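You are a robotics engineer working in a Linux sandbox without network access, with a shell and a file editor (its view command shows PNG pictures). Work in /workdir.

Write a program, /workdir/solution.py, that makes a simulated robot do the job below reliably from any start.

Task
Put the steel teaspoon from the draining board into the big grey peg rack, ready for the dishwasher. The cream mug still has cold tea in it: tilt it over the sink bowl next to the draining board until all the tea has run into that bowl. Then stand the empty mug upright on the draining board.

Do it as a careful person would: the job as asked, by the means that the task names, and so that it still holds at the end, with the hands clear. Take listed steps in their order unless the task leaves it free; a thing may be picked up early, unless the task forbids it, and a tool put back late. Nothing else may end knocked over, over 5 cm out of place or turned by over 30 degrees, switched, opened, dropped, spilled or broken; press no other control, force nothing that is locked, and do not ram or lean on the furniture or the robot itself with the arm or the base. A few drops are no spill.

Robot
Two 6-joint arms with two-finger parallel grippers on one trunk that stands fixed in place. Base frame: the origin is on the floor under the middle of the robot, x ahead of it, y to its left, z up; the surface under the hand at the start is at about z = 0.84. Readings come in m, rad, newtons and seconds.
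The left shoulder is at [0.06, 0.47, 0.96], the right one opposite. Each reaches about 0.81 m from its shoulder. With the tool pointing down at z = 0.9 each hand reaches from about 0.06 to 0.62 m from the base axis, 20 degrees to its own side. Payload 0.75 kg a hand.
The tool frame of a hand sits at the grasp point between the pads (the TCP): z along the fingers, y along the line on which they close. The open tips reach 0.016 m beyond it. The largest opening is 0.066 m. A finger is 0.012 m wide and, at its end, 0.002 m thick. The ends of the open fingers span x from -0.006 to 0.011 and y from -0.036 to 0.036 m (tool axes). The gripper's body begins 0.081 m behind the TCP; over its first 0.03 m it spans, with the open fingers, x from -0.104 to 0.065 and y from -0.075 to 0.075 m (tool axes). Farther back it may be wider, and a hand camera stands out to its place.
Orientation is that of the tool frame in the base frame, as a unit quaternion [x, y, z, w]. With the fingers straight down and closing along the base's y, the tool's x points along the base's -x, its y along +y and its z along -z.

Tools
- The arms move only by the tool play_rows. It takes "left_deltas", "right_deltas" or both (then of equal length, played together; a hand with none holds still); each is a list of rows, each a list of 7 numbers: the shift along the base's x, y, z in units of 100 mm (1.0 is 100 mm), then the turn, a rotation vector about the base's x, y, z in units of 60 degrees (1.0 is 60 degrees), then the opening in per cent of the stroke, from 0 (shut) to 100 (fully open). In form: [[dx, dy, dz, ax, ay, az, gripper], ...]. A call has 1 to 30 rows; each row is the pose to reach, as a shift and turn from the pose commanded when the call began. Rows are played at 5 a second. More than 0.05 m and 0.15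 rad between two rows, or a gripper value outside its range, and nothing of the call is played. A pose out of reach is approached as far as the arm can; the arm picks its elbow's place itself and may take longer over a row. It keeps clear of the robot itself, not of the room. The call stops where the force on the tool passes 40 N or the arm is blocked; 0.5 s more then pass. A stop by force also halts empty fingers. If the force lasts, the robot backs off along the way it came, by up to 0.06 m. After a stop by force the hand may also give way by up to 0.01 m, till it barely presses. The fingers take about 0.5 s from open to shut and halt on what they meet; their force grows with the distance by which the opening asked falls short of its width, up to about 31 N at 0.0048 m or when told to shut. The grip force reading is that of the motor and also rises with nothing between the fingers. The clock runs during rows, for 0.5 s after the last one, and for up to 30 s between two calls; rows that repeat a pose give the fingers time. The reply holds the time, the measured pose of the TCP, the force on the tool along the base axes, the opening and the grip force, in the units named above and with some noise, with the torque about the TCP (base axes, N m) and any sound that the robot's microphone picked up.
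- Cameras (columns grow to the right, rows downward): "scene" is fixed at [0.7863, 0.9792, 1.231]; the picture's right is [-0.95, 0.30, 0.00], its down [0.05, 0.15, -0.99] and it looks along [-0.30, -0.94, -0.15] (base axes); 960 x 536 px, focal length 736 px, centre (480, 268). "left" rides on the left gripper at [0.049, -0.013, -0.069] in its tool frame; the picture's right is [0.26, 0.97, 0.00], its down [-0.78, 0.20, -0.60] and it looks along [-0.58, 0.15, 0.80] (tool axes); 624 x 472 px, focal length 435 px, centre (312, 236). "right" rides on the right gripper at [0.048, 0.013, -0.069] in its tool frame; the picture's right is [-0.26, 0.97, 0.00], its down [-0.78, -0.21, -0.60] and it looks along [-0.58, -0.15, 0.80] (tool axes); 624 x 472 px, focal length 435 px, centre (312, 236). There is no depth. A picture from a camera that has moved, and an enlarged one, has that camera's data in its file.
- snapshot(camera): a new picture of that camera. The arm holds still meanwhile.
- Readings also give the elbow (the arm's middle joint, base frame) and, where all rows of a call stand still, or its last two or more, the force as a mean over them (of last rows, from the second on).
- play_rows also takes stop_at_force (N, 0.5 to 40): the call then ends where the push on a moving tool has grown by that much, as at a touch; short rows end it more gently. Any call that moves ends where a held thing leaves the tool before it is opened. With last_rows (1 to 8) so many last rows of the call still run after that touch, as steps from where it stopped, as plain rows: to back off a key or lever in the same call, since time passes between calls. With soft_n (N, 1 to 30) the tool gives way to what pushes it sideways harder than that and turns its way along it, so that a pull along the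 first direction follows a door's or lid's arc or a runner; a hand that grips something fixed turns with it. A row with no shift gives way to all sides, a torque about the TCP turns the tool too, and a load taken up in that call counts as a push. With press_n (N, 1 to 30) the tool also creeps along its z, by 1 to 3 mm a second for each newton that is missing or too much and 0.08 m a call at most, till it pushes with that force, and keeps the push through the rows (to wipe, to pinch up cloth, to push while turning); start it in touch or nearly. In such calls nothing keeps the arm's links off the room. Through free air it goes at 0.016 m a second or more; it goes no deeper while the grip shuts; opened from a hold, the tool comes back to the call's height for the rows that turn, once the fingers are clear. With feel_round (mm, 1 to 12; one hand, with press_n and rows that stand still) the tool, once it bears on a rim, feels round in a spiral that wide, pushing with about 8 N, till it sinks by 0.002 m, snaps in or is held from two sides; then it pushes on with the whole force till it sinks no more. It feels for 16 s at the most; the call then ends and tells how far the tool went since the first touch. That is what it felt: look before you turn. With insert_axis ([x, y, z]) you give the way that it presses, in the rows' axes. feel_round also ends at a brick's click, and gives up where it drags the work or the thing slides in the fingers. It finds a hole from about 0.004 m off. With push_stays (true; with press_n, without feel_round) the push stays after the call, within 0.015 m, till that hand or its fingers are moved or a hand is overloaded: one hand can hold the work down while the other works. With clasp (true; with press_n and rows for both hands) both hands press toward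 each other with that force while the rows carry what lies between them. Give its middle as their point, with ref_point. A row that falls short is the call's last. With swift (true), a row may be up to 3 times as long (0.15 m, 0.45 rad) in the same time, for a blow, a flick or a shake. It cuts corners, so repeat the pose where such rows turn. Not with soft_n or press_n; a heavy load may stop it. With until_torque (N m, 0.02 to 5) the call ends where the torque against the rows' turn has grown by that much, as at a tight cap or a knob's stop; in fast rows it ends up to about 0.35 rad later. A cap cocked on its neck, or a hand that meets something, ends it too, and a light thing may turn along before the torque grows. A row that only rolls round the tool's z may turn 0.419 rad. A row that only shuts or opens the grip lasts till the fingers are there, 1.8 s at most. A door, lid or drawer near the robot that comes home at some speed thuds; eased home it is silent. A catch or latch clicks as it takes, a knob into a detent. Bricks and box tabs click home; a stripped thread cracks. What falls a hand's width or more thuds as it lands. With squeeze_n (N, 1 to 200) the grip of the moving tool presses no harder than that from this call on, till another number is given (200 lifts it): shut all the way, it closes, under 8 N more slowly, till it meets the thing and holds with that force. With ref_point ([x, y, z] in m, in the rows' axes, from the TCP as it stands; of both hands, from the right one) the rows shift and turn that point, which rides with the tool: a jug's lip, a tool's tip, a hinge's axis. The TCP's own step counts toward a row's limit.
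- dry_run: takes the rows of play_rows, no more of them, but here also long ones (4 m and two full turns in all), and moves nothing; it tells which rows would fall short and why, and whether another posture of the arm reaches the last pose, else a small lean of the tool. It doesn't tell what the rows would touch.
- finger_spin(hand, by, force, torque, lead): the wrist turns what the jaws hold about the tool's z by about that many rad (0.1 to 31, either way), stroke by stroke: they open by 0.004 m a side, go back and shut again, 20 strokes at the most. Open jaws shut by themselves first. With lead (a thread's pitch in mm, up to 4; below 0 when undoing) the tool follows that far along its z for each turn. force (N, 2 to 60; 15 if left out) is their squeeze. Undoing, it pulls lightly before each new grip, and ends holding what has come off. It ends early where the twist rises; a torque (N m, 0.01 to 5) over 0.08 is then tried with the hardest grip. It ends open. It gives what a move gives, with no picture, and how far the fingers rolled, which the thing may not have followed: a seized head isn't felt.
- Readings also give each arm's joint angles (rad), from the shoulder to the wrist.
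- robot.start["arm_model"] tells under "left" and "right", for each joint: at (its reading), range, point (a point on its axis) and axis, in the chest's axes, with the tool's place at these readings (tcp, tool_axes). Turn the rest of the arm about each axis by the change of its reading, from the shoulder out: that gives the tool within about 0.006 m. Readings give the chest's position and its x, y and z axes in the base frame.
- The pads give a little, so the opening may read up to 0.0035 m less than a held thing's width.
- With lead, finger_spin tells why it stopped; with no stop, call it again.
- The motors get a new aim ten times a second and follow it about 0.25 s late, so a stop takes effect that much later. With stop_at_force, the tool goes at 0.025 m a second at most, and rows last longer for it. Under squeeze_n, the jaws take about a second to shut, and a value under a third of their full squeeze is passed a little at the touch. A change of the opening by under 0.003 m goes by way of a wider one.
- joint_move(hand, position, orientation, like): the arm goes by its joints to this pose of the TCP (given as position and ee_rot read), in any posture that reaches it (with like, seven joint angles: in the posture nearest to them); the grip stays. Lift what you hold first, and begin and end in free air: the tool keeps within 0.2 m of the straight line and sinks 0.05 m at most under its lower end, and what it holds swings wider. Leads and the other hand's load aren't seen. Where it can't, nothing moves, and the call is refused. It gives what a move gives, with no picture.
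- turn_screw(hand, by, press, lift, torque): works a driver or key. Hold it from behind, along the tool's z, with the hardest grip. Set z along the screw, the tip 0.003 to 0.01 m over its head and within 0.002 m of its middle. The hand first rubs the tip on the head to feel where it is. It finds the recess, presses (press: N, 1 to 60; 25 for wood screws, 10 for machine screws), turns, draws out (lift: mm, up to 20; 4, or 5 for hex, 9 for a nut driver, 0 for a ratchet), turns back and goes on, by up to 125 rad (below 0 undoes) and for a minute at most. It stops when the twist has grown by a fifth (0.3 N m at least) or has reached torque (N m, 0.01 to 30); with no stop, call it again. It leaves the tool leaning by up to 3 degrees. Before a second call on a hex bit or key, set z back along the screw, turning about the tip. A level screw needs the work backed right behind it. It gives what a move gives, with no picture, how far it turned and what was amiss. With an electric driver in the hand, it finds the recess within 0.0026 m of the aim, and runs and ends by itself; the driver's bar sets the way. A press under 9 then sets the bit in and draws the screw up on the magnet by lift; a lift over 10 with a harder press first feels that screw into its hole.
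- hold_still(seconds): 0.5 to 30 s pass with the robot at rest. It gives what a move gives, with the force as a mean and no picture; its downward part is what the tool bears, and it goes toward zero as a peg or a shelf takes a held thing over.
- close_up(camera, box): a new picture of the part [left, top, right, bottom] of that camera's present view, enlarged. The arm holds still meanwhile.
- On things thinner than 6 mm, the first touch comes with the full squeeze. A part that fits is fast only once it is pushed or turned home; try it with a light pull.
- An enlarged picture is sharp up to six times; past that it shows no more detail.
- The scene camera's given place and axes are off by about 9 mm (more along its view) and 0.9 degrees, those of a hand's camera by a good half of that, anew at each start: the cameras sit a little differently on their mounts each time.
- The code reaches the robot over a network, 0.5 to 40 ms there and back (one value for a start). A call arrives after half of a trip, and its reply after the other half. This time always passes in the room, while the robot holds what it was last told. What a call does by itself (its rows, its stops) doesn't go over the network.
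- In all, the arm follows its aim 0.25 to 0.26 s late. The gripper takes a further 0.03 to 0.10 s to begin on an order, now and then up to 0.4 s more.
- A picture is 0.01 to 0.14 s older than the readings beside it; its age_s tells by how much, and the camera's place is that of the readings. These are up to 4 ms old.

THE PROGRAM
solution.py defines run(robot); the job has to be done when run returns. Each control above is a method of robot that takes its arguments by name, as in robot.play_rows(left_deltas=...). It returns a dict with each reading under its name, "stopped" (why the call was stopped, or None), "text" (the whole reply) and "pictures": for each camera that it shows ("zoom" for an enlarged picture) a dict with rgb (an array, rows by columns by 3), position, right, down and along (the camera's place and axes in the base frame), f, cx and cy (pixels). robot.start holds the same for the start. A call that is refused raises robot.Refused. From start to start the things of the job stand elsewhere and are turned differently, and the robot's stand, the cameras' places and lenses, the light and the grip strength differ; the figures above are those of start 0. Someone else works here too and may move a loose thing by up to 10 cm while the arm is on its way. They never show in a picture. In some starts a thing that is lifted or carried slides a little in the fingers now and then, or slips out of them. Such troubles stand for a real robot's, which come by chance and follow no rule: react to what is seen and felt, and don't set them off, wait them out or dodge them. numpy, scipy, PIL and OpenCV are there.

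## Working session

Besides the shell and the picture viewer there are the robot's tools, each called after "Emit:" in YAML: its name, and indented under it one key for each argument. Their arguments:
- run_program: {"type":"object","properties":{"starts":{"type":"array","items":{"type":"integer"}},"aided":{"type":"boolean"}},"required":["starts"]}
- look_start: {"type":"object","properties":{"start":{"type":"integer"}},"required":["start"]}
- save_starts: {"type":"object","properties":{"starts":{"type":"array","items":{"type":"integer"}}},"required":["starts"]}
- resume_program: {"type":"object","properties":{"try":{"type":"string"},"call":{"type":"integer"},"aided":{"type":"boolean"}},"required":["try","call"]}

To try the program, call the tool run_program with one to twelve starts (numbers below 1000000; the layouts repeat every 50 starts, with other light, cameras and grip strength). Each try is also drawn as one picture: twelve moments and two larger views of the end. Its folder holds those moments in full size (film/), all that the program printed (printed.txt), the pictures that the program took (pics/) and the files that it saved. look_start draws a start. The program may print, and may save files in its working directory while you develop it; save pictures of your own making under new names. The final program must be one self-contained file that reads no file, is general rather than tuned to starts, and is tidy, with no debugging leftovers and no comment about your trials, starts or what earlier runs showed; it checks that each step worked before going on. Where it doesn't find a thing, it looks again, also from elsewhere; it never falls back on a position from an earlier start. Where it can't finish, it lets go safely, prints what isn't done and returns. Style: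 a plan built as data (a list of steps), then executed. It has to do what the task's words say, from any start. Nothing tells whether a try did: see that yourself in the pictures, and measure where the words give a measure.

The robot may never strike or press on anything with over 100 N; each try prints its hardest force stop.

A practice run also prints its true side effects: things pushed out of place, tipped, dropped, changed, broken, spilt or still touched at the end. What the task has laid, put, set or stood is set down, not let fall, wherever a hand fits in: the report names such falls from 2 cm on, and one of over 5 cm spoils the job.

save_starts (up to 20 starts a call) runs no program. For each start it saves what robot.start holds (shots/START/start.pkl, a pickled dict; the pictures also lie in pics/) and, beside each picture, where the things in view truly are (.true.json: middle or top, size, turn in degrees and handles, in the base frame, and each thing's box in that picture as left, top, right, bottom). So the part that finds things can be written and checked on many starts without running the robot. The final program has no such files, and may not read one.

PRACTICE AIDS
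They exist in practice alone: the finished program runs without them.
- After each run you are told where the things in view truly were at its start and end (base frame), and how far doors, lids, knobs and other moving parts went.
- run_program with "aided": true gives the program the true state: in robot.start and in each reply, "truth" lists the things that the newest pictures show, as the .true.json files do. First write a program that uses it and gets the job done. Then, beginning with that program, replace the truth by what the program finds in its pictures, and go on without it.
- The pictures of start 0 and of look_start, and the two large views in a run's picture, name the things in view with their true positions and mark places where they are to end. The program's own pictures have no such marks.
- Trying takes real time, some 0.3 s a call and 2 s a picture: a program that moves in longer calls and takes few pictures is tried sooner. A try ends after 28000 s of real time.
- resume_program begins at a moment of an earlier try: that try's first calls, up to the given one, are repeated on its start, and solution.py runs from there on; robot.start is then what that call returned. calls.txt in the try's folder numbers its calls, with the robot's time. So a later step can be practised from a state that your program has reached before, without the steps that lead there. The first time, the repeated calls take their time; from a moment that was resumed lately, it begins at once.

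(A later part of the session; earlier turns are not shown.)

```bash
cd /workdir; cat src/a_geometry.py src/b_pictures.py src/c_rack.py
```

```text
"""Rack the teaspoon, pour the tea into the sink and stand the mug on the draining board.

The right hand does the job. Its motor readings are a few degrees off, so it first calibrates
itself on the lattice of the peg rack. Everything else is then measured by fitting shapes to
the hand camera's pictures. Poses are 4 x 4 matrices in the calibrated base frame (m, rad).
"""
import contextlib
import copy
import functools
import itertools
import operator
from collections import namedtuple

import cv2
import numpy as np
from scipy.optimize import least_squares
from scipy.spatial.transform import Rotation

BOARD_Z = 0.84
UP = np.array([0.0, 0.0, 1.0])
rad = np.radians
first = operator.itemgetter(0)


class Trouble(Exception):
    """A step did not work out."""


class Slipped(Trouble):
    """The held thing left the fingers."""


# ---------------------------------------------------------------- geometry

def pose(position=(0, 0, 0), rotation=np.eye(3)):
    T = np.eye(4)
    T[:3, :3], T[:3, 3] = rotation, position
    return T


def shift(x=0.0, y=0.0, z=0.0):
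    return pose((x, y, z))


def turn(axis, angle):
    """Rotation about the x, y or z axis."""
    i, j = {"x": (1, 2), "y": (2, 0), "z": (0, 1)}[axis]
    T = np.eye(4)
    T[i, i] = T[j, j] = np.cos(angle)
    T[j, i], T[i, j] = np.sin(angle), -np.sin(angle)
    return T


def twist(six):
    """Pose from a rotation vector followed by a shift."""
    return pose(six[3:], Rotation.from_rotvec(six[:3]).as_matrix())


def difference(A, B):
    """Rotation vector and shift that lead from B to A, in base axes."""
    return np.r_[Rotation.from_matrix(A[:3, :3] @ B[:3, :3].T).as_rotvec(), A[:3, 3] - B[:3, 3]]


def nudged(T, six):
    """T turned about its own origin and shifted, both in base axes."""
    return pose(T[:3, 3] + six[3:], Rotation.from_rotvec(six[:3]).as_matrix() @ T[:3, :3])


def apply(T, points):
    return np.asarray(points, float) @ T[:3, :3].T + T[:3, 3]


inv = np.linalg.inv
DOWN = turn("y", np.pi)


def lifted(T, height):
    return shift(z=height) @ T


def flat(x, y, yaw=0.0, z=0.0):
    return shift(x, y, z) @ turn("z", yaw)


def yaw_of(T):
    return np.arctan2(T[1, 0], T[0, 0])


def tool_pose(position, heading=0.0, lean=0.0, roll=0.0):
    """Fingers down, then leaned toward the heading and rolled about their own axis."""
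    return shift(*position) @ turn("z", heading) @ turn("y", -lean) @ DOWN @ turn("z", roll)


def line(A, B, step=0.02, angle=0.08):
    """Poses from A (left out) straight to B."""
    d = difference(B, A)
    n = int(np.ceil(max(np.linalg.norm(d[3:]) / step, np.linalg.norm(d[:3]) / angle, 1)))
    return [nudged(A, d * k / n) for k in range(1, n + 1)]


def unit(v):
    return v / np.maximum(np.linalg.norm(v, axis=-1, keepdims=True), 1e-9)


class Kinematics:
    """Closed-form model of one arm: waist, shoulder, elbow and a three-axis wrist."""

    def __init__(self, start, side):
        model = start["arm_model"][side]
        joints = [k for k, axis in enumerate(model["axis"]) if any(axis)]
        at, points = np.array(model["at"])[joints], np.array(model["point"])[joints]
        self.limits = np.array(model["range"])[joints]
        self.shoulder = points[1] + start["chest position"]
        upper, fore = points[2] - points[1], points[4] - points[2]
        self.upper, self.fore = np.linalg.norm(upper), np.linalg.norm(fore)
        self.hand = np.linalg.norm(model["tcp"] - points[4])
        slope = [np.arctan2(np.hypot(*v[:2]), v[2]) for v in (upper, fore)]
        self.zero = np.array([0, slope[0] - at[1], slope[1] - slope[0] - at[2], 0, 0, 0])

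    def frames(self, q):
        """Poses of the elbow, the wrist and the tool."""
        q = q + self.zero
        elbow = shift(*self.shoulder) @ turn("z", q[0]) @ turn("y", q[1]) @ shift(z=self.upper)
        wrist = elbow @ turn("y", q[2]) @ shift(z=self.fore)
        tool = wrist @ turn("z", q[3]) @ turn("y", q[4]) @ turn("z", q[5]) @ shift(z=self.hand)
        return elbow, wrist, tool

    def forward(self, q):
        return self.frames(q)[2]

    def inverse(self, T):
        """Joint angles; the elbow is straight where T is too far away."""
        w = T[:3, 3] - self.hand * T[:3, 2] - self.shoulder
        bend = np.arccos(np.clip((w @ w - self.upper ** 2 - self.fore ** 2)
                                 / (2 * self.upper * self.fore), -1, 1))
        waist = np.arctan2(w[1], w[0])
        slope = (np.arctan2(np.hypot(*w[:2]), w[2])
                 - np.arctan2(self.fore * np.sin(bend), self.upper + self.fore * np.cos(bend)))
        M = (turn("z", waist) @ turn("y", slope + bend)).T @ T
        return np.array([waist, slope, bend, np.arctan2(M[1, 2], M[0, 2]),
                         np.arccos(np.clip(M[2, 2], -1, 1)),
                         np.arctan2(M[2, 1], -M[2, 0])]) - self.zero

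    def bend(self, q):
        return q[2] + self.zero[2]

    def slack(self, q):
        """How far the nearest joint is from its end or from a singular posture (rad)."""
        return min((q - self.limits[:, 0]).min(), (self.limits[:, 1] - q).min(),
                   self.bend(q) - 0.15, q[4] - 0.2)


# ---------------------------------------------------------------- pictures

# Sections of a finger: (z along the tool, half width along x, inner face, outer face).
FINGER = np.array([(0.016, 0.006, 0.000, 0.002), (-0.013, 0.0165, 0.002, 0.0155),
                   (-0.029, 0.022, 0.004, 0.023), (-0.048, 0.028, 0.005, 0.026),
                   (-0.075, 0.020, 0.007, 0.026)])
FINGER_X = 0.003  # the fingers' middle line lies this far along the tool's x


def finger_corners(gap, side, sections=FINGER):
    return np.array([(FINGER_X + sx * half, side * (gap / 2 + face), z)
                     for z, half, *faces in sections for face in faces for sx in (-1, 1)])


def sample(image, uv):
    """The image at sub-pixel places; uv may have any shape."""
    at = uv.reshape(-1, 2).astype(np.float32)
    count = len(at)
    at = np.resize(at if count else np.zeros((1, 2), np.float32), (count // 1024 + 1, 1024, 2))
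    values = cv2.remap(image, at, None, cv2.INTER_LINEAR, borderMode=cv2.BORDER_REPLICATE)
    return values.reshape(-1, *image.shape[2:])[:count].reshape(uv.shape[:-1] + image.shape[2:])


def gradient(image, blur=0.8):
    image = cv2.GaussianBlur(image, (0, 0), blur)
    return np.dstack([cv2.Sobel(image, -1, 1, 0), cv2.Sobel(image, -1, 0, 1)]) / 8


class View:
    """A picture with its pinhole camera."""

    def __init__(self, picture):
        self.rgb = np.ascontiguousarray(picture["rgb"], np.uint8)
        self.grey = cv2.cvtColor(self.rgb, cv2.COLOR_RGB2GRAY).astype(np.float32)
        axes = np.array([picture[k] for k in ("right", "down", "along")], float).T
        self.T = self.given = pose(picture["position"], Rotation.from_matrix(axes).as_matrix())
        self.f, self.centre = picture["f"], np.array([picture["cx"], picture["cy"]]) - 0.5
        self.free = np.zeros(self.grey.shape, np.uint8)
        self.free[4:-4, 4:-4] = 1

    @property
    def eye(self):
        return self.T[:3, 3]

    def at(self, T):
        moved = copy.copy(self)
        moved.T = T
        return moved

    def project(self, points):
        local = (np.asarray(points, float) - self.eye) @ self.T[:3, :3]
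        return local[..., :2] / np.maximum(local[..., 2:], 1e-3) * self.f + self.centre

    def rays(self, uv):
        """Directions of pixels in the camera's own axes."""
        return np.concatenate([(uv - self.centre) / self.f, np.ones_like(uv[..., :1])], -1)

    def on_plane(self, uv, z):
        d = self.rays(np.asarray(uv, float)) @ self.T[:3, :3].T
        return self.eye + d * (z - self.eye[2]) / np.minimum(d[..., 2:], -1e-3)

    def shows(self, uv):
        return sample(self.free, uv) > 0

    def hull(self, points):
        """Mask of the convex body with these corners."""
        mask = np.zeros_like(self.free)
        uv = np.clip(self.project(points), -2e4, 2e4).astype(np.int32)
        return cv2.fillConvexPoly(mask, cv2.convexHull(uv), 1)

    def hide_fingers(self, tool, gap):
        hidden = sum(self.hull(apply(tool, finger_corners(gap, side, FINGER[:4])))
                     for side in (-1, 1))
        self.free = self.free * (cv2.dilate(hidden, np.ones((15, 15))) == 0)

    def normals(self, points, tangents):
        """Pixels of an outline and the directions to its left."""
        uv = self.project(points)
        along = unit(self.project(points + 1e-3 * tangents) - uv)
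        return uv, along[..., ::-1] * (1, -1)


def find_edges(image, uv, normals, reach):
    """The steepest rise along each normal within reach (pixels): its place and its height."""
    steps = np.arange(-reach - 1, reach + 1.01, 0.5)
    along = normals[:, ::-1] * (1, -1)
    profile = np.mean([sample(image, (uv + k * along)[:, None] + steps[:, None] * normals[:, None])
                       for k in (-1, 0, 1)], axis=0)
    rise, steps = profile[:, 2:] - profile[:, :-2], steps[1:-1]
    best = (rise * np.exp(-0.5 * (steps / reach) ** 2))[:, 1:-1].argmax(1) + 1
    a, b, c = (rise[np.arange(len(uv)), best + k] for k in (-1, 0, 1))
    offset = steps[best] + np.clip(0.25 * (a - c) / np.minimum(a - 2 * b + c, -1e-6), -0.5, 0.5)
    return uv + offset[:, None] * normals, np.where((b >= a) & (b >= c), b, 0)


def squared_up(view):
    """The view, turned so that the most straight edges run along the base axes."""
    found = cv2.createLineSegmentDetector().detect(view.grey.astype(np.uint8))[0]
    ends = np.zeros((0, 2, 2)) if found is None else found.reshape(-1, 2, 2).astype(float)
    length = np.linalg.norm(ends[:, 1] - ends[:, 0], axis=1)
    longest = np.argsort(-length)[:min(500, (length > 14).sum())]
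    if len(longest) < 30:
        return view
    ends, length = ends[longest], length[longest]
    tips, middle = view.rays(ends[:, 0]), view.rays(ends.mean(1))
    planes = unit(np.cross(tips, middle)) @ view.T[:3, :3].T
    tilts, yaws = rad(np.arange(-9, 9.1, 1.5)), rad(np.arange(-45, 45, 1.5))
    turns = Rotation.from_euler("xyz", list(itertools.product(tilts, tilts, yaws)))
    votes = np.concatenate([
        np.exp(-(np.abs(planes @ chunk.transpose(0, 2, 1)).min(-1) / rad(1.2)) ** 2) @ length
        for chunk in np.array_split(turns.as_matrix(), 20)])
    vector = turns[int(votes.argmax())].as_rotvec()

    def misses(vector):
        lines = np.cross(middle[:, None], nudged(view.T, np.r_[vector, 0, 0, 0])[:3, :3])
        return view.f * np.einsum("nkj,nj->nk", lines, tips) / np.hypot(*lines[..., :2].T).T

    for tolerance in rad([2, 1.2, 0.8]):
        miss = np.abs(misses(vector))
        rows = np.flatnonzero(miss.min(1) < tolerance * length / 2 + 0.3)
        axes = miss[rows].argmin(1)
        vector = least_squares(lambda v: misses(v)[rows, axes], vector, loss="cauchy",
                               f_scale=0.3).x
    return view.at(nudged(view.T, np.r_[vector, 0, 0, 0]))


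# ---------------------------------------------------------------- the peg rack

RACK_HALF, RIM_OUTER, RIM_INNER = 0.25, 0.247, 0.2387
RACK_FLOOR, PEG_TOP, RIM_TOP = BOARD_Z + 0.012, BOARD_Z + 0.082, BOARD_Z + 0.101
BAR_PITCH, BAR_WIDTH, PEG_PITCH, LAST_PEG = 0.025, 0.005, 0.05, 0.2


def rack_outline():
    """Edges of the bright tops of the floor's bars and of the rim, in the rack's frame."""
    spots = (np.arange(-9, 9)[:, None] + (0.35, 0.65)).ravel() * BAR_PITCH
    rim = np.arange(-0.215, 0.216, 0.005)
    rows = [(bar * BAR_PITCH + side * BAR_WIDTH / 2, y, RACK_FLOOR, -side)
            for bar in range(-8, 9) for side in (-1, 1) for y in spots]
    rows += [(side * edge, y, RIM_TOP, side * inward)
             for edge, inward in ((RIM_OUTER, -1), (RIM_INNER, 1)) for side in (-1, 1) for y in rim]
    rows = np.array(rows)
    points, tangents = rows[:, :3], np.cross(rows[:, 3:] * (1, 0, 0), UP)
    quarter = turn("z", np.pi / 2)
    return np.r_[points, apply(quarter, points)], np.r_[tangents, apply(quarter, tangents)]


RACK_POINTS, RACK_TANGENTS = rack_outline()
ON_RIM = RACK_POINTS[:, 2] > PEG_TOP


def peg_distance(xy):
    nearest = np.clip(np.round(xy / PEG_PITCH) * PEG_PITCH, -LAST_PEG, LAST_PEG)
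    return np.linalg.norm(xy - nearest, axis=-1)


def rack_in_sight(view):
    """Which points of the rack's outline a view (in the rack's frame) shows."""
    seen = view.shows(view.project(RACK_POINTS))
    floor = np.flatnonzero(seen & ~ON_RIM)
    foot = RACK_POINTS[floor, :2]
    slope = (view.eye[:2] - foot) / (view.eye[2] - RACK_FLOOR)
    heights = np.linspace(0, PEG_TOP - RACK_FLOOR, 16)[:, None, None]
    seen[floor] = ((np.abs(foot + slope * (RIM_TOP - RACK_FLOOR)).max(1) < RIM_INNER - 0.004)
                   & (peg_distance(foot + slope * heights).min(0) > 0.0065))
    return seen


def rack_support(view, slopes, seen, shifts=np.zeros((1, 3))):
    """How well the picture bears out each seen point, for each shift of the camera.

    The bars are brighter than what lies under them; the rim may be brighter or darker.
    """
    uv, normals = view.normals(RACK_POINTS[seen] - shifts[:, None], RACK_TANGENTS[seen])
    support = np.tanh((sample(slopes, uv) * normals).sum(-1) / 6)
    return np.where(ON_RIM[seen], np.abs(support), support)


def lock_on_lattice(view, slopes):
    """Shift a view until the floor's bars fit, no matter which bar is which."""
    seen = rack_in_sight(view) & ~ON_RIM
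    steps = np.arange(-BAR_PITCH / 2, BAR_PITCH / 2, 0.001)
    options = []
    for rise in np.arange(-0.02, 0.021, 0.002):
        total, best = 0, rise * UP
        for axis in (0, 1):
            shifts = rise * UP + np.outer(steps, np.eye(3)[axis])
            bars = seen & (np.abs(RACK_TANGENTS[:, axis]) < 0.5)
            score = rack_support(view, slopes, bars, shifts).sum(1)
            total, best[axis] = total + score.max(), steps[score.argmax()]
        options.append((total, best))
    return view.at(shift(*max(options, key=first)[1]) @ view.T)


def refine_on_rack(view, part=True):
    """The view fitted to the rack's edges, and the share of them that fit."""
    share = 0.0
    for reach in (4, 3, 2, 1.5):
        seen = rack_in_sight(view) & part
        if seen.sum() < 120:
            return view, 0.0
        points = RACK_POINTS[seen]
        uv, normals = view.normals(points, RACK_TANGENTS[seen])
        edges, rise = find_edges(view.grey, uv, normals, reach)

        def misses(six):
            moved = view.at(nudged(view.T, six))
            return ((moved.project(points) - edges) * normals).sum(1) * (rise > 4)

        fit = least_squares(misses, np.zeros(6), loss="cauchy", f_scale=0.2 * reach)
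        view = view.at(nudged(view.T, fit.x))
        share = np.mean((np.abs(fit.fun) < 0.7) & (rise > 4))
    return view, share


def sight_rack(view, rack=None):
    """The camera's pose in the rack's frame, or None; rack is where the rack was last seen."""
    slopes = gradient(view.grey)
    if rack is None:
        local, bars = squared_up(view), 11
        ahead = local.on_plane(local.centre, RACK_FLOOR)
        local = local.at(shift(-ahead[0] - 0.05, -ahead[1]) @ local.T)
    else:
        local, bars = squared_up(view.at(inv(rack) @ view.T)), 2
    local, _ = refine_on_rack(lock_on_lattice(local, slopes), ~ON_RIM)

    def score(option):
        seen = rack_in_sight(option)
        rim = ON_RIM[seen]
        return (rack_support(option, slopes, seen)[0] - np.where(rim, 0.4, 0.2)) @ np.where(rim, 3, 1)

    steps = np.arange(-bars, bars + 1) * BAR_PITCH
    local = max((local.at(shift(x, y) @ local.T) for x in steps for y in steps), key=score)
    local, share = refine_on_rack(local)
    seen = rack_in_sight(local) & ON_RIM
    borne_out = np.abs(RACK_TANGENTS[seen][rack_support(local, slopes, seen)[0] > 0.4]).sum(0)
    return local.T if share > 0.55 and borne_out[:2].min() > 15 else None
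```

```bash
cd /workdir; cat src/d_shapes.py src/h_hand.py
```

```text
# ---------------------------------------------------------------- shapes of the things

# Each thing has a frame on the floor below it. The mug's x points to its handle and the spoon's
# to its bowl. The sink's frame lies where its near edges meet, with the bowl at x, y > 0.
MUG_OUTER, MUG_INNER, MUG_TOP = 0.039, 0.0345, BOARD_Z + 0.095
MUG_HANDLE = np.array([(MUG_OUTER, -0.008, BOARD_Z + 0.018), (0.078, 0.008, BOARD_Z + 0.083)])
SINK_SIZE, SINK_ROUNDING, SINK_Z = 0.5, 0.077, BOARD_Z - 0.002
BOARD_END = -0.03  # where the draining board ends, in the sink's frame
SPOON_X = np.array([-0.068, -0.066, -0.05, -0.03, -0.01, 0.01, 0.018, 0.025])
SPOON_HALF = np.array([0.002, 0.0043, 0.0043, 0.0038, 0.003, 0.0024, 0.0026, 0.004])
SPOON_Z = BOARD_Z + np.array([0.001, 0.001, 0.003, 0.0055, 0.009, 0.012, 0.012, 0.011])
BOWL_X, BOWL_AXES, BOWL_Z = 0.047, np.array([0.0225, 0.0145]), BOARD_Z + 0.01


def ring(radii, z, count=36):
    """Points round an ellipse, anticlockwise."""
    angles = np.arange(count) * 2 * np.pi / count
    return np.c_[radii * np.c_[np.cos(angles), np.sin(angles)], np.full(count, z)]


def box_points(low, high, step=0.012):
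    """Points on the faces of a box."""
    ticks = [np.linspace(a, b, int((b - a) / step) + 2) for a, b in zip(low, high)]
    grid = np.stack(np.meshgrid(*ticks), -1).reshape(-1, 3)
    return grid[(np.isclose(grid, low) | np.isclose(grid, high)).any(1)]


def box_distance(points, low, high):
    beyond = np.maximum(low - points, points - high)
    return np.linalg.norm(np.maximum(beyond, 0), axis=-1) + np.minimum(beyond.max(-1), 0)


MUG_POINTS = np.concatenate([ring(MUG_OUTER, BOARD_Z), ring(MUG_OUTER, MUG_TOP),
                             box_points(*MUG_HANDLE, 0.03)])
SPOON_POINTS = np.concatenate([np.c_[SPOON_X, 0 * SPOON_X, SPOON_Z],
                               ring(BOWL_AXES, BOWL_Z, 12) + (BOWL_X, 0, 0),
                               ring(BOWL_AXES / 2, BOARD_Z + 0.002, 6) + (BOWL_X, 0, 0)])
# The gripper behind its fingers: rail, hand camera, second camera, motor.
BODY_POINTS = np.concatenate([box_points(*box) for box in (
    [(-0.025, -0.077, -0.1), (0.03, 0.077, -0.075)], [(0.03, 0, -0.097), (0.066, 0.026, -0.067)],
    [(-0.115, -0.023, -0.137), (-0.04, 0.023, -0.09)], [(-0.035, -0.035, -0.22), (0.035, 0.035, -0.1)])])
FINGER_SLICES = np.array([np.interp(np.arange(-0.016, 0.076, 0.004), -FINGER[:, 0], column)
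                          for column in FINGER.T]).T
TIPS = shift(-FINGER_X, 0, -FINGER[0, 0])  # from the point between the fingertips to the tool


@functools.lru_cache(64)
def finger_points(gap):
    corners = [finger_corners(gap, side, FINGER_SLICES) for side in (-1, 1)]
    return np.concatenate([points * (share, 1, 1) + (FINGER_X * (1 - share), 0, 0)
                           for points in corners for share in (1, 0.6, 0.2)])


def hand_points(gap):
    return np.r_[finger_points(gap), BODY_POINTS]


def distance_to_rack(points, rack):
    return box_distance(apply(inv(rack), points), np.array([-RACK_HALF, -RACK_HALF, 0]),
                        np.array([RACK_HALF, RACK_HALF, RIM_TOP])).min()


def distance_in_rack(points):
    """To the pegs and the walls, for points in the rack's frame."""
    wall = np.hypot(np.maximum(RIM_INNER - 0.004 - np.abs(points[:, :2]).max(1), 0),
                    np.maximum(points[:, 2] - RIM_TOP, 0))
    pegs = np.hypot(peg_distance(points[:, :2]), np.maximum(points[:, 2] - PEG_TOP + 0.003, 0))
    return min(wall.min(), pegs.min() - 0.0035)


def distance_to_mug(points, mug):
    local = apply(inv(mug), points)
    wall = box_distance(np.c_[np.hypot(*local[:, :2].T), local[:, 2]], np.array([MUG_INNER, 0]),
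                        np.array([MUG_OUTER, MUG_TOP]))
    return min(wall.min(), box_distance(local, *MUG_HANDLE).min())


# ---------------------------------------------------------------- the right hand

STROKE = 0.066
FREE_Z = BOARD_Z + 0.16  # with the tool above this, the hand clears the rack and the mug
PLAY = np.array([0, 0.042, 0.014, 0, 0, 0])  # how far friction holds a rising joint back
STRETCHED = 0.95  # with the elbow bent less than this, the joints' friction can read as a blow


def row(change, opening):
    return [*map(float, np.r_[change[3:] / 0.1, change[:3] / rad(60), 100 * opening / STROKE])]


def reading(reply, side="right"):
    return pose(reply[side + "_position"], Rotation.from_quat(reply[side + "_ee_rot"]).as_matrix())


class Hand:
    """Moves the right hand and takes its pictures, both in the calibrated frame."""

    def __init__(self, robot):
        self.robot, self.arm = robot, Kinematics(robot.start, "right")
        self.offsets, self.stand, self.mount = np.zeros(6), np.eye(4), np.eye(4)  # calibration
        self.trim = np.zeros(6)  # what the soft joints need on top of their goal
        self.opening = STROKE
        self.note(robot.start)
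        self.lens = inv(self.read) @ View(robot.start["pictures"]["right"]).T
        self.restart()

    def note(self, reply):
        self.reply, self.read = reply, reading(reply)
        self.joints, self.gap = self.arm.inverse(self.read), reply["right_finger_gap"]

    def restart(self):
        """Tell the arm outright to stay where it is, so that rows count from a known pose."""
        self.goal, self.rising = self.joints, np.zeros(6)
        self.aim = self.arm.forward(self.goal + self.trim)
        with contextlib.suppress(self.robot.Refused):
            self.note(self.robot.joint_move(
                hand="right", position=self.aim[:3, 3].tolist(),
                orientation=Rotation.from_matrix(self.aim[:3, :3]).as_quat().tolist(),
                like=list(self.reply["right_joint angles"])))

    def pose_at(self, joints):
        return self.stand @ self.arm.forward(joints + self.offsets)

    def joints_for(self, T):
        return self.arm.inverse(inv(self.stand) @ T) - self.offsets

    def camera_at(self, joints, given):
        return self.pose_at(joints) @ inv(self.arm.forward(joints)) @ given @ self.mount

    @property
    def tool(self):
        """Where the tool is."""
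        return self.pose_at(self.joints)

    @property
    def target(self):
        """Where the tool was last sent."""
        return self.pose_at(self.goal)

    def slack(self, T):
        return self.arm.slack(self.joints_for(T))

    def bend(self, T):
        return self.arm.bend(self.joints_for(T))

    def send(self, path):
        """Play joint angles, a row each; gives why that was stopped, or None."""
        if min(map(self.arm.slack, path)) < -0.1:
            raise Trouble("a pose is out of the arm's reach")
        aims = [self.aim]
        for q in path:
            self.rising = np.where(np.abs(q - self.goal) > 1e-4, q < self.goal, self.rising)
            self.goal = q
            aims += line(aims[-1], self.arm.forward(q + self.trim - self.rising * PLAY), 0.048, 0.145)
        for k in range(1, len(aims), 30):
            batch = aims[k:k + 30]
            rows = [row(difference(aim, self.aim), self.opening) for aim in batch]
            self.note(self.robot.play_rows(right_deltas=rows))
            self.aim = batch[-1]
            if why := self.reply["stopped"]:
                self.restart()
                return why
        return None

    def play(self, path, stops=0):
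        """Follow joint angles. Through free air, so many stops of the stretched arm are passed."""
        while why := self.send(path):
            if "left the tool" in why:
                raise Slipped(why)
            if not stops or "limit" not in why or self.arm.bend(self.joints) > STRETCHED:
                raise Trouble(why)
            reached = np.linalg.norm(np.array(path) - self.joints, axis=1).argmin()
            path, stops = path[min(reached + 2, len(path) - 1):], stops - 1

    def follow(self, poses, stops=0):
        self.play([self.joints_for(T) for T in poses], stops)

    def slide(self, T, step=0.015):
        """Go straight to a pose."""
        self.follow(line(self.target, T, step))

    def touch_down(self, T):
        """Lower the tool toward a pose until it bears on something. False if it never does."""
        for step in line(self.target, T, 0.003):
            before = self.tool[2, 3]
            self.follow([step])
            lag = self.tool[2, 3] - step[2, 3]
            if lag > 0.009 or (lag > 0.0045 and before - self.tool[2, 3] < 0.0008):
                return True
        return False

    def swing(self, T):
        """Go to a pose by the joints, through free air."""
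        last = self.joints_for(T)
        steps = np.abs((last - self.goal) / (0.05, 0.05, 0.07, 0.1, 0.1, 0.13)).max()
        self.play([*np.linspace(self.goal, last, int(steps) + 2)[1:], last, last], stops=2)

    def settle(self, T, tolerance=0.002):
        """Work off the joints' lag at a pose, the shoulder always arriving from above."""
        wanted = self.joints_for(T)
        for _ in range(5):
            self.play([wanted - 0.4 * PLAY] * 2 + [wanted] * 3, stops=1)
            if np.linalg.norm(difference(self.tool, T) * (0.1, 0.1, 0.1, 1, 1, 1)) < tolerance:
                break
            self.trim = np.clip(self.trim + 0.8 * (wanted - self.joints), -0.08, 0.08)

    def wait(self, rows):
        self.play([self.goal] * rows)

    def grip(self, opening, rows=4):
        self.opening = opening
        self.wait(rows)

    def look(self):
        view = View(self.robot.snapshot(camera="right")["pictures"]["right"])
        view.T = self.camera_at(self.joints, view.given)
        view.hide_fingers(self.tool, self.gap)
        return view

    def facing(self, point, distance, heading=0.0, lean=0.0, roll=0.0):
        """The tool's pose from which the camera sees a point between the open fingers."""
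        T = tool_pose((0, 0, 0), heading, lean, roll)
        ahead = apply(T @ self.lens, distance * unit(np.array([0.05, -0.08, 1])))
        return shift(*(point - ahead)) @ T

    def viewpoint(self, point, distance, slope):
        """A handy pose for looking down at a point; slope is the gaze's (x, y) per metre of drop."""
        gaze, options = unit(np.r_[slope, -1.0]), []
        bearing = np.arctan2(*(point - self.arm.shoulder)[1::-1])
        for heading, lean, roll in itertools.product(range(-90, 91, 30), (-15, 0, 15, 30, 45),
                                                     range(0, 360, 20)):
            T = self.facing(point, distance, bearing + rad(heading), rad(lean), rad(roll))
            q = self.joints_for(T)
            if self.arm.slack(q) > 0.08:
                cost = (np.arccos(np.clip((T @ self.lens)[:3, 2] @ gaze, -1, 1))
                        + 0.04 * np.abs(q - self.goal).sum() + 10 * max(FREE_Z - T[2, 3], 0))
                options.append((cost, shift(z=max(FREE_Z - T[2, 3], 0)) @ T))
        options = [option for option in sorted(options, key=first)[:20]
                   if self.slack(option[1]) > 0.03]
        if not options:
            raise Trouble("no place to look from")
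        return options[0][1]

    def look_at(self, point, distance, slope):
        self.swing(self.viewpoint(np.asarray(point), distance, slope))
        return self.look()

    def calibrate(self, sightings):
        """Fit the joints' offsets, the arm's stand and the camera's mount to sightings of the rack.

        A sighting is (joint angles, camera pose as read, camera pose in the rack's frame).
        Gives the rack's pose and each sighting's misfit, below 1 for a good one.
        """
        likely = np.r_[rad([0.4, 0.4, 4, 4, 4]), rad([0.4] * 3), [0.005] * 3, rad([0.6] * 2), 0.003]
        shoulder = shift(*self.arm.shoulder)

        def misses(x):
            self.offsets, self.mount = np.r_[0, x[:5]], twist(x[5:11])
            self.stand = shoulder @ twist(np.r_[x[11:13], 0, 0, 0, x[13]]) @ inv(shoulder)
            rows = [difference(self.camera_at(joints, given), flat(*x[14:]) @ seen)
                    for joints, given, seen in sightings]
            return np.r_[np.ravel(rows / np.repeat([rad(0.06), 0.0005], 3)), x[:14] / likely]

        rack = sightings[-1][1] @ inv(sightings[-1][2])
        best = np.r_[np.zeros(14), apply(rack, RACK_FLOOR * UP)[:2], yaw_of(rack)]
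        for loss in ("soft_l1", "cauchy"):
            best = least_squares(misses, best, loss=loss, f_scale=3, x_scale=0.01).x
        return flat(*best[14:]), np.sqrt((misses(best)[:-14].reshape(-1, 6) ** 2).mean(1)) / 2
```

```bash
cd /workdir; cat src/k_planning.py src/m_survey.py
```

```text
# ---------------------------------------------------------------- choosing grasps and paths

SPOON_OPENING, MUG_OPENING = 0.024, 0.024
RIM_CHORD, RIM_DEPTH, RIM_MIDDLE = 0.026, 0.035, 0.036
HOVER = 0.125  # how far above the spoon the fingers clear the rack and the mug
MUG_HOVER, CARRY_HEIGHT = 0.055, 0.022
POUR_START, POUR_END = rad(50), rad(115)  # no tea runs yet; all of it runs out

Pinch = namedtuple("Pinch", "tool frame side lean")


def shortfall(value, wanted):
    return max(1 - value / wanted, 0) ** 2


def stretch(bend):
    """The cost of carrying a load with the elbow bent by only so much."""
    return 25 * shortfall(bend, STRETCHED)


def spoon_grasp(hand, scene):
    """The pinch of the spoon's handle that keeps clearest of the rack and the mug."""
    options = []
    for along, lean, tilt, roll in itertools.product(
            (-0.04, -0.03, -0.02), range(-35, 26, 10), range(-20, 21, 5), (0, np.pi)):
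        T = (scene.spoon @ shift(along) @ turn("x", rad(tilt)) @ turn("y", rad(lean)) @ DOWN
             @ turn("z", roll) @ TIPS)
        T = lifted(T, BOARD_Z - apply(T, finger_points(SPOON_OPENING))[:, 2].min())
        if min(hand.slack(T), hand.slack(lifted(T, HOVER))) < 0.06:
            continue
        points = apply(T, hand_points(SPOON_OPENING))
        room = min(distance_to_rack(points, scene.rack), distance_to_mug(points, scene.mug))
        cost = (12 * shortfall(room, 0.016) + (tilt / 9) ** 2 + ((lean + 15) / 25) ** 2
                + ((along + 0.022) / 0.02) ** 2 + 0.1 * (roll > 0))
        options.append((cost, room, T))
    if not options or min(options, key=first)[1] < 0.001:
        raise Trouble("no room to grasp the spoon")
    return min(options, key=first)[2]


def spoon_release(hand, scene, held, opening):
    """Where to let go: the spoon along a lane between the pegs, its bowl on the rack's floor."""
    level = pose(rotation=held[:3, :3].T) @ inv(TIPS)
    tilt = np.arcsin(level[2, 1]) * np.sign(level[1, 1])
    poses = []
    for pitch, offset in itertools.product(range(10, 41, 3), np.arange(-0.016, 0.017, 0.004)):
        T = turn("y", rad(pitch)) @ turn("x", -tilt) @ level @ TIPS
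        T = shift(offset, 0, RACK_FLOOR - apply(T @ held, SPOON_POINTS)[:, 2].min()) @ T
        T = shift(*-apply(T @ inv(TIPS), (0, 0, 0))[:2] + (offset, 0)) @ T
        room = distance_in_rack(apply(shift(0.025, 0.025) @ T, finger_points(opening)))
        poses.append((pitch / 10 + 3 * shortfall(room, 0.004), T))
    local, options = min(poses, key=first)[1], []
    cells = np.arange(-3.5, 4) * PEG_PITCH
    for x, y, yaw in itertools.product(cells[:4], cells[3:], np.arange(4) * np.pi / 2):
        T = flat(x, y, yaw) @ local
        inside = np.abs(apply(T @ held, SPOON_POINTS)[:, :2]).max() < LAST_PEG - 0.01
        T = scene.rack @ T
        if inside and min(hand.slack(T), hand.slack(lifted(T, HOVER))) > 0.3:
            way = np.abs(hand.joints_for(T) - hand.goal)
            options.append((way @ (2, 2, 2, 0.5, 0.5, 0.3), T))
    if not options:
        raise Trouble("no place in the rack is in reach")
    return min(options, key=first)[1]


def rim_pinch(lean):
    """Place of the fingertips: along the rim, from the axis, and their height.

    A leaning finger spans a chord of the mug, so the more it leans, the less deep it goes.
    """
    width = 2 * FINGER[0, 1]
    depth = min((RIM_CHORD - width * np.cos(lean)) / max(np.tan(lean), 1e-3), RIM_DEPTH)
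    return depth * np.tan(lean) / 2, RIM_MIDDLE, MUG_TOP - depth + width / 2 * np.sin(lean)


def mug_pinches(hand, scene, leans):
    """Pinches of the mug's rim, best first; tool and frame are given in the mug's frame."""
    options = []
    for lean, heading, side, roll in itertools.product(leans, range(0, 360, 10), (-1, 1), (0, np.pi)):
        along, radius, height = rim_pinch(rad(lean))
        frame = turn("z", rad(heading))
        tool = frame @ tool_pose((along, side * radius, height), 0, rad(lean), roll) @ TIPS
        T = scene.mug @ tool
        slack = min(hand.slack(T), hand.slack(lifted(T, MUG_HOVER)))
        if slack < 0.04:
            continue
        points = apply(T, hand_points(MUG_OPENING))
        room = min(distance_to_rack(points, scene.rack),
                   box_distance(apply(inv(scene.mug), points), *MUG_HANDLE).min())
        if room > 0.004:
            cost = (6 * shortfall(room, 0.014) + (lean / 25) ** 2 + shortfall(slack, 0.3)
                    + stretch(hand.bend(lifted(T, CARRY_HEIGHT))))
            options.append((cost, (lean, side, roll), Pinch(tool, frame, side, lean)))
    return sorted(options, key=first)


class Carrier:
    """Paths for the held mug. A state is (x, y, z, heading, tilt) of the lip opposite the fingers."""

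    def __init__(self, hand, scene, pinch):
        self.hand, self.scene, self.pinch = hand, scene, pinch
        self.lip = pinch.frame @ shift(0, -pinch.side * MUG_OUTER, MUG_TOP)
        self.grip = inv(self.lip) @ pinch.tool
        self.points = np.r_[hand_points(MUG_OPENING)[::3], apply(inv(pinch.tool), MUG_POINTS)]

    def upright(self, mug):
        """The state of the mug just lifted from a place."""
        lip = mug @ self.lip
        return np.r_[lip[:3, 3] + CARRY_HEIGHT * UP, yaw_of(lip), 0]

    def tool(self, state):
        x, y, z, heading, tilt = state
        return flat(x, y, heading, z) @ turn("x", self.pinch.side * tilt) @ self.grip

    def path(self, a, b, step=(0.012, 0.012, 0.012, 0.08, 0.07)):
        """Tool poses from state to state."""
        return [self.tool(state) for state in np.linspace(a, b, int(np.abs((b - a) / step).max()) + 2)]

    def strain(self, poses, room):
        """The cost of a path; infinite where it is out of reach or leaves less than this room."""
        joints = np.array([self.hand.joints_for(T) for T in poses])
        slack = min(map(self.hand.arm.slack, joints))
        if slack < 0.03 or np.abs(np.diff(joints, axis=0)).max() > 0.7:
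            return np.inf
        points = np.concatenate([apply(T, self.points) for T in poses])
        if min(distance_to_rack(points, self.scene.rack), points[:, 2].min() - BOARD_Z) < room:
            return np.inf
        return stretch(min(map(self.hand.arm.bend, joints))) + shortfall(slack, 0.3)

    def way(self, a, b):
        """The cost and the poses of a low way between states, on which the wrist goes straight."""
        if a[4] > b[4]:
            cost, poses = self.way(b, a)
            return cost, poses[::-1]
        to_wrist = shift(z=-self.hand.arm.hand)
        start, end = ((self.tool(state) @ to_wrist)[:3, 3] for state in (a, b))
        nearest, options = (b[3] - a[3] + np.pi) % (2 * np.pi) - np.pi, []
        for angle, (moving, turning, tilting) in itertools.product(
                (nearest, nearest - np.copysign(2 * np.pi, nearest)), ((1, 1, 2), (1, 2, 2), (2, 1, 1))):
            length = max(np.linalg.norm(end - start) / 0.01, abs(angle) / 0.06, b[4] / 0.05)
            poses = []
            for u in np.linspace(0, 1, int(length) + 3):
                T = self.tool((0, 0, 0, a[3] + angle * u ** turning, b[4] * u ** tilting))
                T = pose(start + (end - start) * u ** moving, T[:3, :3]) @ inv(to_wrist)
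                poses.append(lifted(T, max(BOARD_Z + CARRY_HEIGHT - apply(T, self.points)[:, 2].min(), 0)))
            options.append((self.strain(poses, 0.005) + 0.02 * len(poses) + 0.2 / tilting, poses))
        return min(options, key=first)

    def pours(self):
        """Ways to tip the mug over the sink, best first: the cost, the first and the last state."""
        options = []
        for inside, heading in itertools.product((0.11, 0.09, 0.075, 0.06), rad(np.arange(0, 360, 15))):
            near, far = apply(self.scene.sink, np.outer((inside, max(inside, 0.09) + 0.02), (1, 1, 0)))
            start = np.r_[near[:2], BOARD_Z + 0.085, heading, POUR_START]
            if self.hand.slack(self.tool(start)) < 0.05:
                continue
            for z in BOARD_Z + np.array([0.08, 0.1, 0.125, 0.15]):
                end = np.r_[far[:2], z, heading, POUR_END]
                cost = self.strain(self.path(start, end, (1, 1, 1, 1, 0.2)), 0.02)
                if cost < np.inf:
                    options.append((cost + 10 * shortfall(inside, 0.12) + 8 * (z - BOARD_Z), start, end))
                    break
        return sorted(options, key=first)

    def to_board(self, start):
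        """The cost and the poses of a way to just above a near, free place on the draining board."""
        options, here = [], self.hand.joints_for(self.tool(start))
        for x, inset, yaw in itertools.product((0.085, 0.11, 0.15, 0.2), (0.06, 0.052, 0.045),
                                               rad(np.arange(0, 360, 15))):
            mug = self.scene.sink @ flat(x, BOARD_END - inset, yaw)
            T = mug @ self.pinch.tool
            slack = min(self.hand.slack(T), self.hand.slack(lifted(T, MUG_HOVER)))
            room = slack > 0.06 and distance_to_rack(apply(T, self.points), self.scene.rack)
            if room > 0.004:
                cost = (8 * shortfall(room, 0.025) + shortfall(slack, 0.3) + 10 * x - 20 * inset
                        + stretch(self.hand.bend(lifted(T, CARRY_HEIGHT))))
                options.append((cost + 0.1 * np.abs(self.hand.joints_for(T) - here).sum(), mug))
        best = np.inf, None
        for k, (cost, mug) in enumerate(sorted(options, key=first)[:30]):
            if k >= 3 and best[0] < np.inf:
                break
            more, poses = self.way(start, self.upright(mug))
            best = min(best, (cost + more, poses), key=first)
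        return best


def pouring_grasp(hand, scene):
    """The best pinch for pouring, with the way to the sink and the pour's first and last state."""
    pours, options = {}, []
    for cost, kind, pinch in mug_pinches(hand, scene, range(0, 26, 5))[:150]:
        if kind not in pours:
            pours[kind] = Carrier(hand, scene, pinch).pours()
        heading = yaw_of(scene.mug @ pinch.frame)
        options += [(cost + more + 0.3 * np.arccos(np.cos(start[3] - heading)), pinch, start, end)
                    for more, start, end in pours[kind][:6]]
    best = (np.inf,)
    for tried, (cost, pinch, start, end) in enumerate(sorted(options, key=first)[:150]):
        if cost >= best[0] or (tried > 40 and best[0] < cost + 1):
            break
        carrier = Carrier(hand, scene, pinch)
        more, way = carrier.way(carrier.upright(scene.mug), start)
        if cost + more < best[0] and carrier.to_board(start)[0] < np.inf:
            best = cost + more, carrier, way, start, end
    if best[0] == np.inf:
        raise Trouble("no way to hold the mug for pouring")
    return best[1:]


def fetching_grasp(hand, scene):
    """The best pinch and way for moving the mug to the near end of the draining board."""
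    for _, _, pinch in mug_pinches(hand, scene, range(10, 61, 5))[:40]:
        carrier = Carrier(hand, scene, pinch)
        cost, way = carrier.to_board(carrier.upright(scene.mug))
        if cost < np.inf:
            return carrier, way
    raise Trouble("the mug is out of reach")
# ---------------------------------------------------------------- finding the rack

LOOKOUTS = [(0.30, -0.22, 1.15), (0.24, -0.12, 1.15), (0.36, -0.32, 1.15), (0.22, -0.32, 1.15)]
# Heading, lean and roll (degrees) of the tool for the calibration's pictures.
CALIBRATION_VIEWS = [(0, 0, 0), (0, 15, 60), (90, 45, -150), (60, 35, 180), (-60, 30, -120),
                     (-30, -15, -120), (-30, 45, 150), (70, 0, 0), (30, 30, -150), (-30, 20, -90)]


def park_left_hand(robot):
    here = reading(robot.start, "left")
    if here[1, 3] < 0.4:
        poses = line(here, pose((0.31, 0.47, max(here[2, 3], 1.15)), here[:3, :3]), 0.03)
        reply = robot.play_rows(left_deltas=[row(difference(T, here), STROKE) for T in poses])
        if reply["left_position"][1] < 0.4:
            raise Trouble("the left hand is still in the way")


def rack_corner(rack):
    """A point in the rack's near left corner."""
    return apply(rack, (0.05 - RACK_HALF, RACK_HALF - 0.05, 0.9))


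def calibrate(hand):
    sightings, rack = [], None

    def sight(T):
        hand.swing(T)
        view = hand.look()
        seen = sight_rack(view, rack)
        if seen is not None:
            sightings.append((hand.joints, view.given, seen))
        return seen is not None

    if not any(sight(tool_pose(spot)) for spot in LOOKOUTS):
        raise Trouble("the rack is not in sight")
    rack, misfit = hand.calibrate(sightings)
    for angles in CALIBRATION_VIEWS:
        T = hand.facing(rack_corner(rack), 0.27, *rad(angles))
        if hand.slack(T) > 0.03 and sight(T):
            rack, misfit = hand.calibrate(sightings)
            if (misfit < 2).sum() >= 7:
                break
    hand.sightings = sightings
    return rack
```

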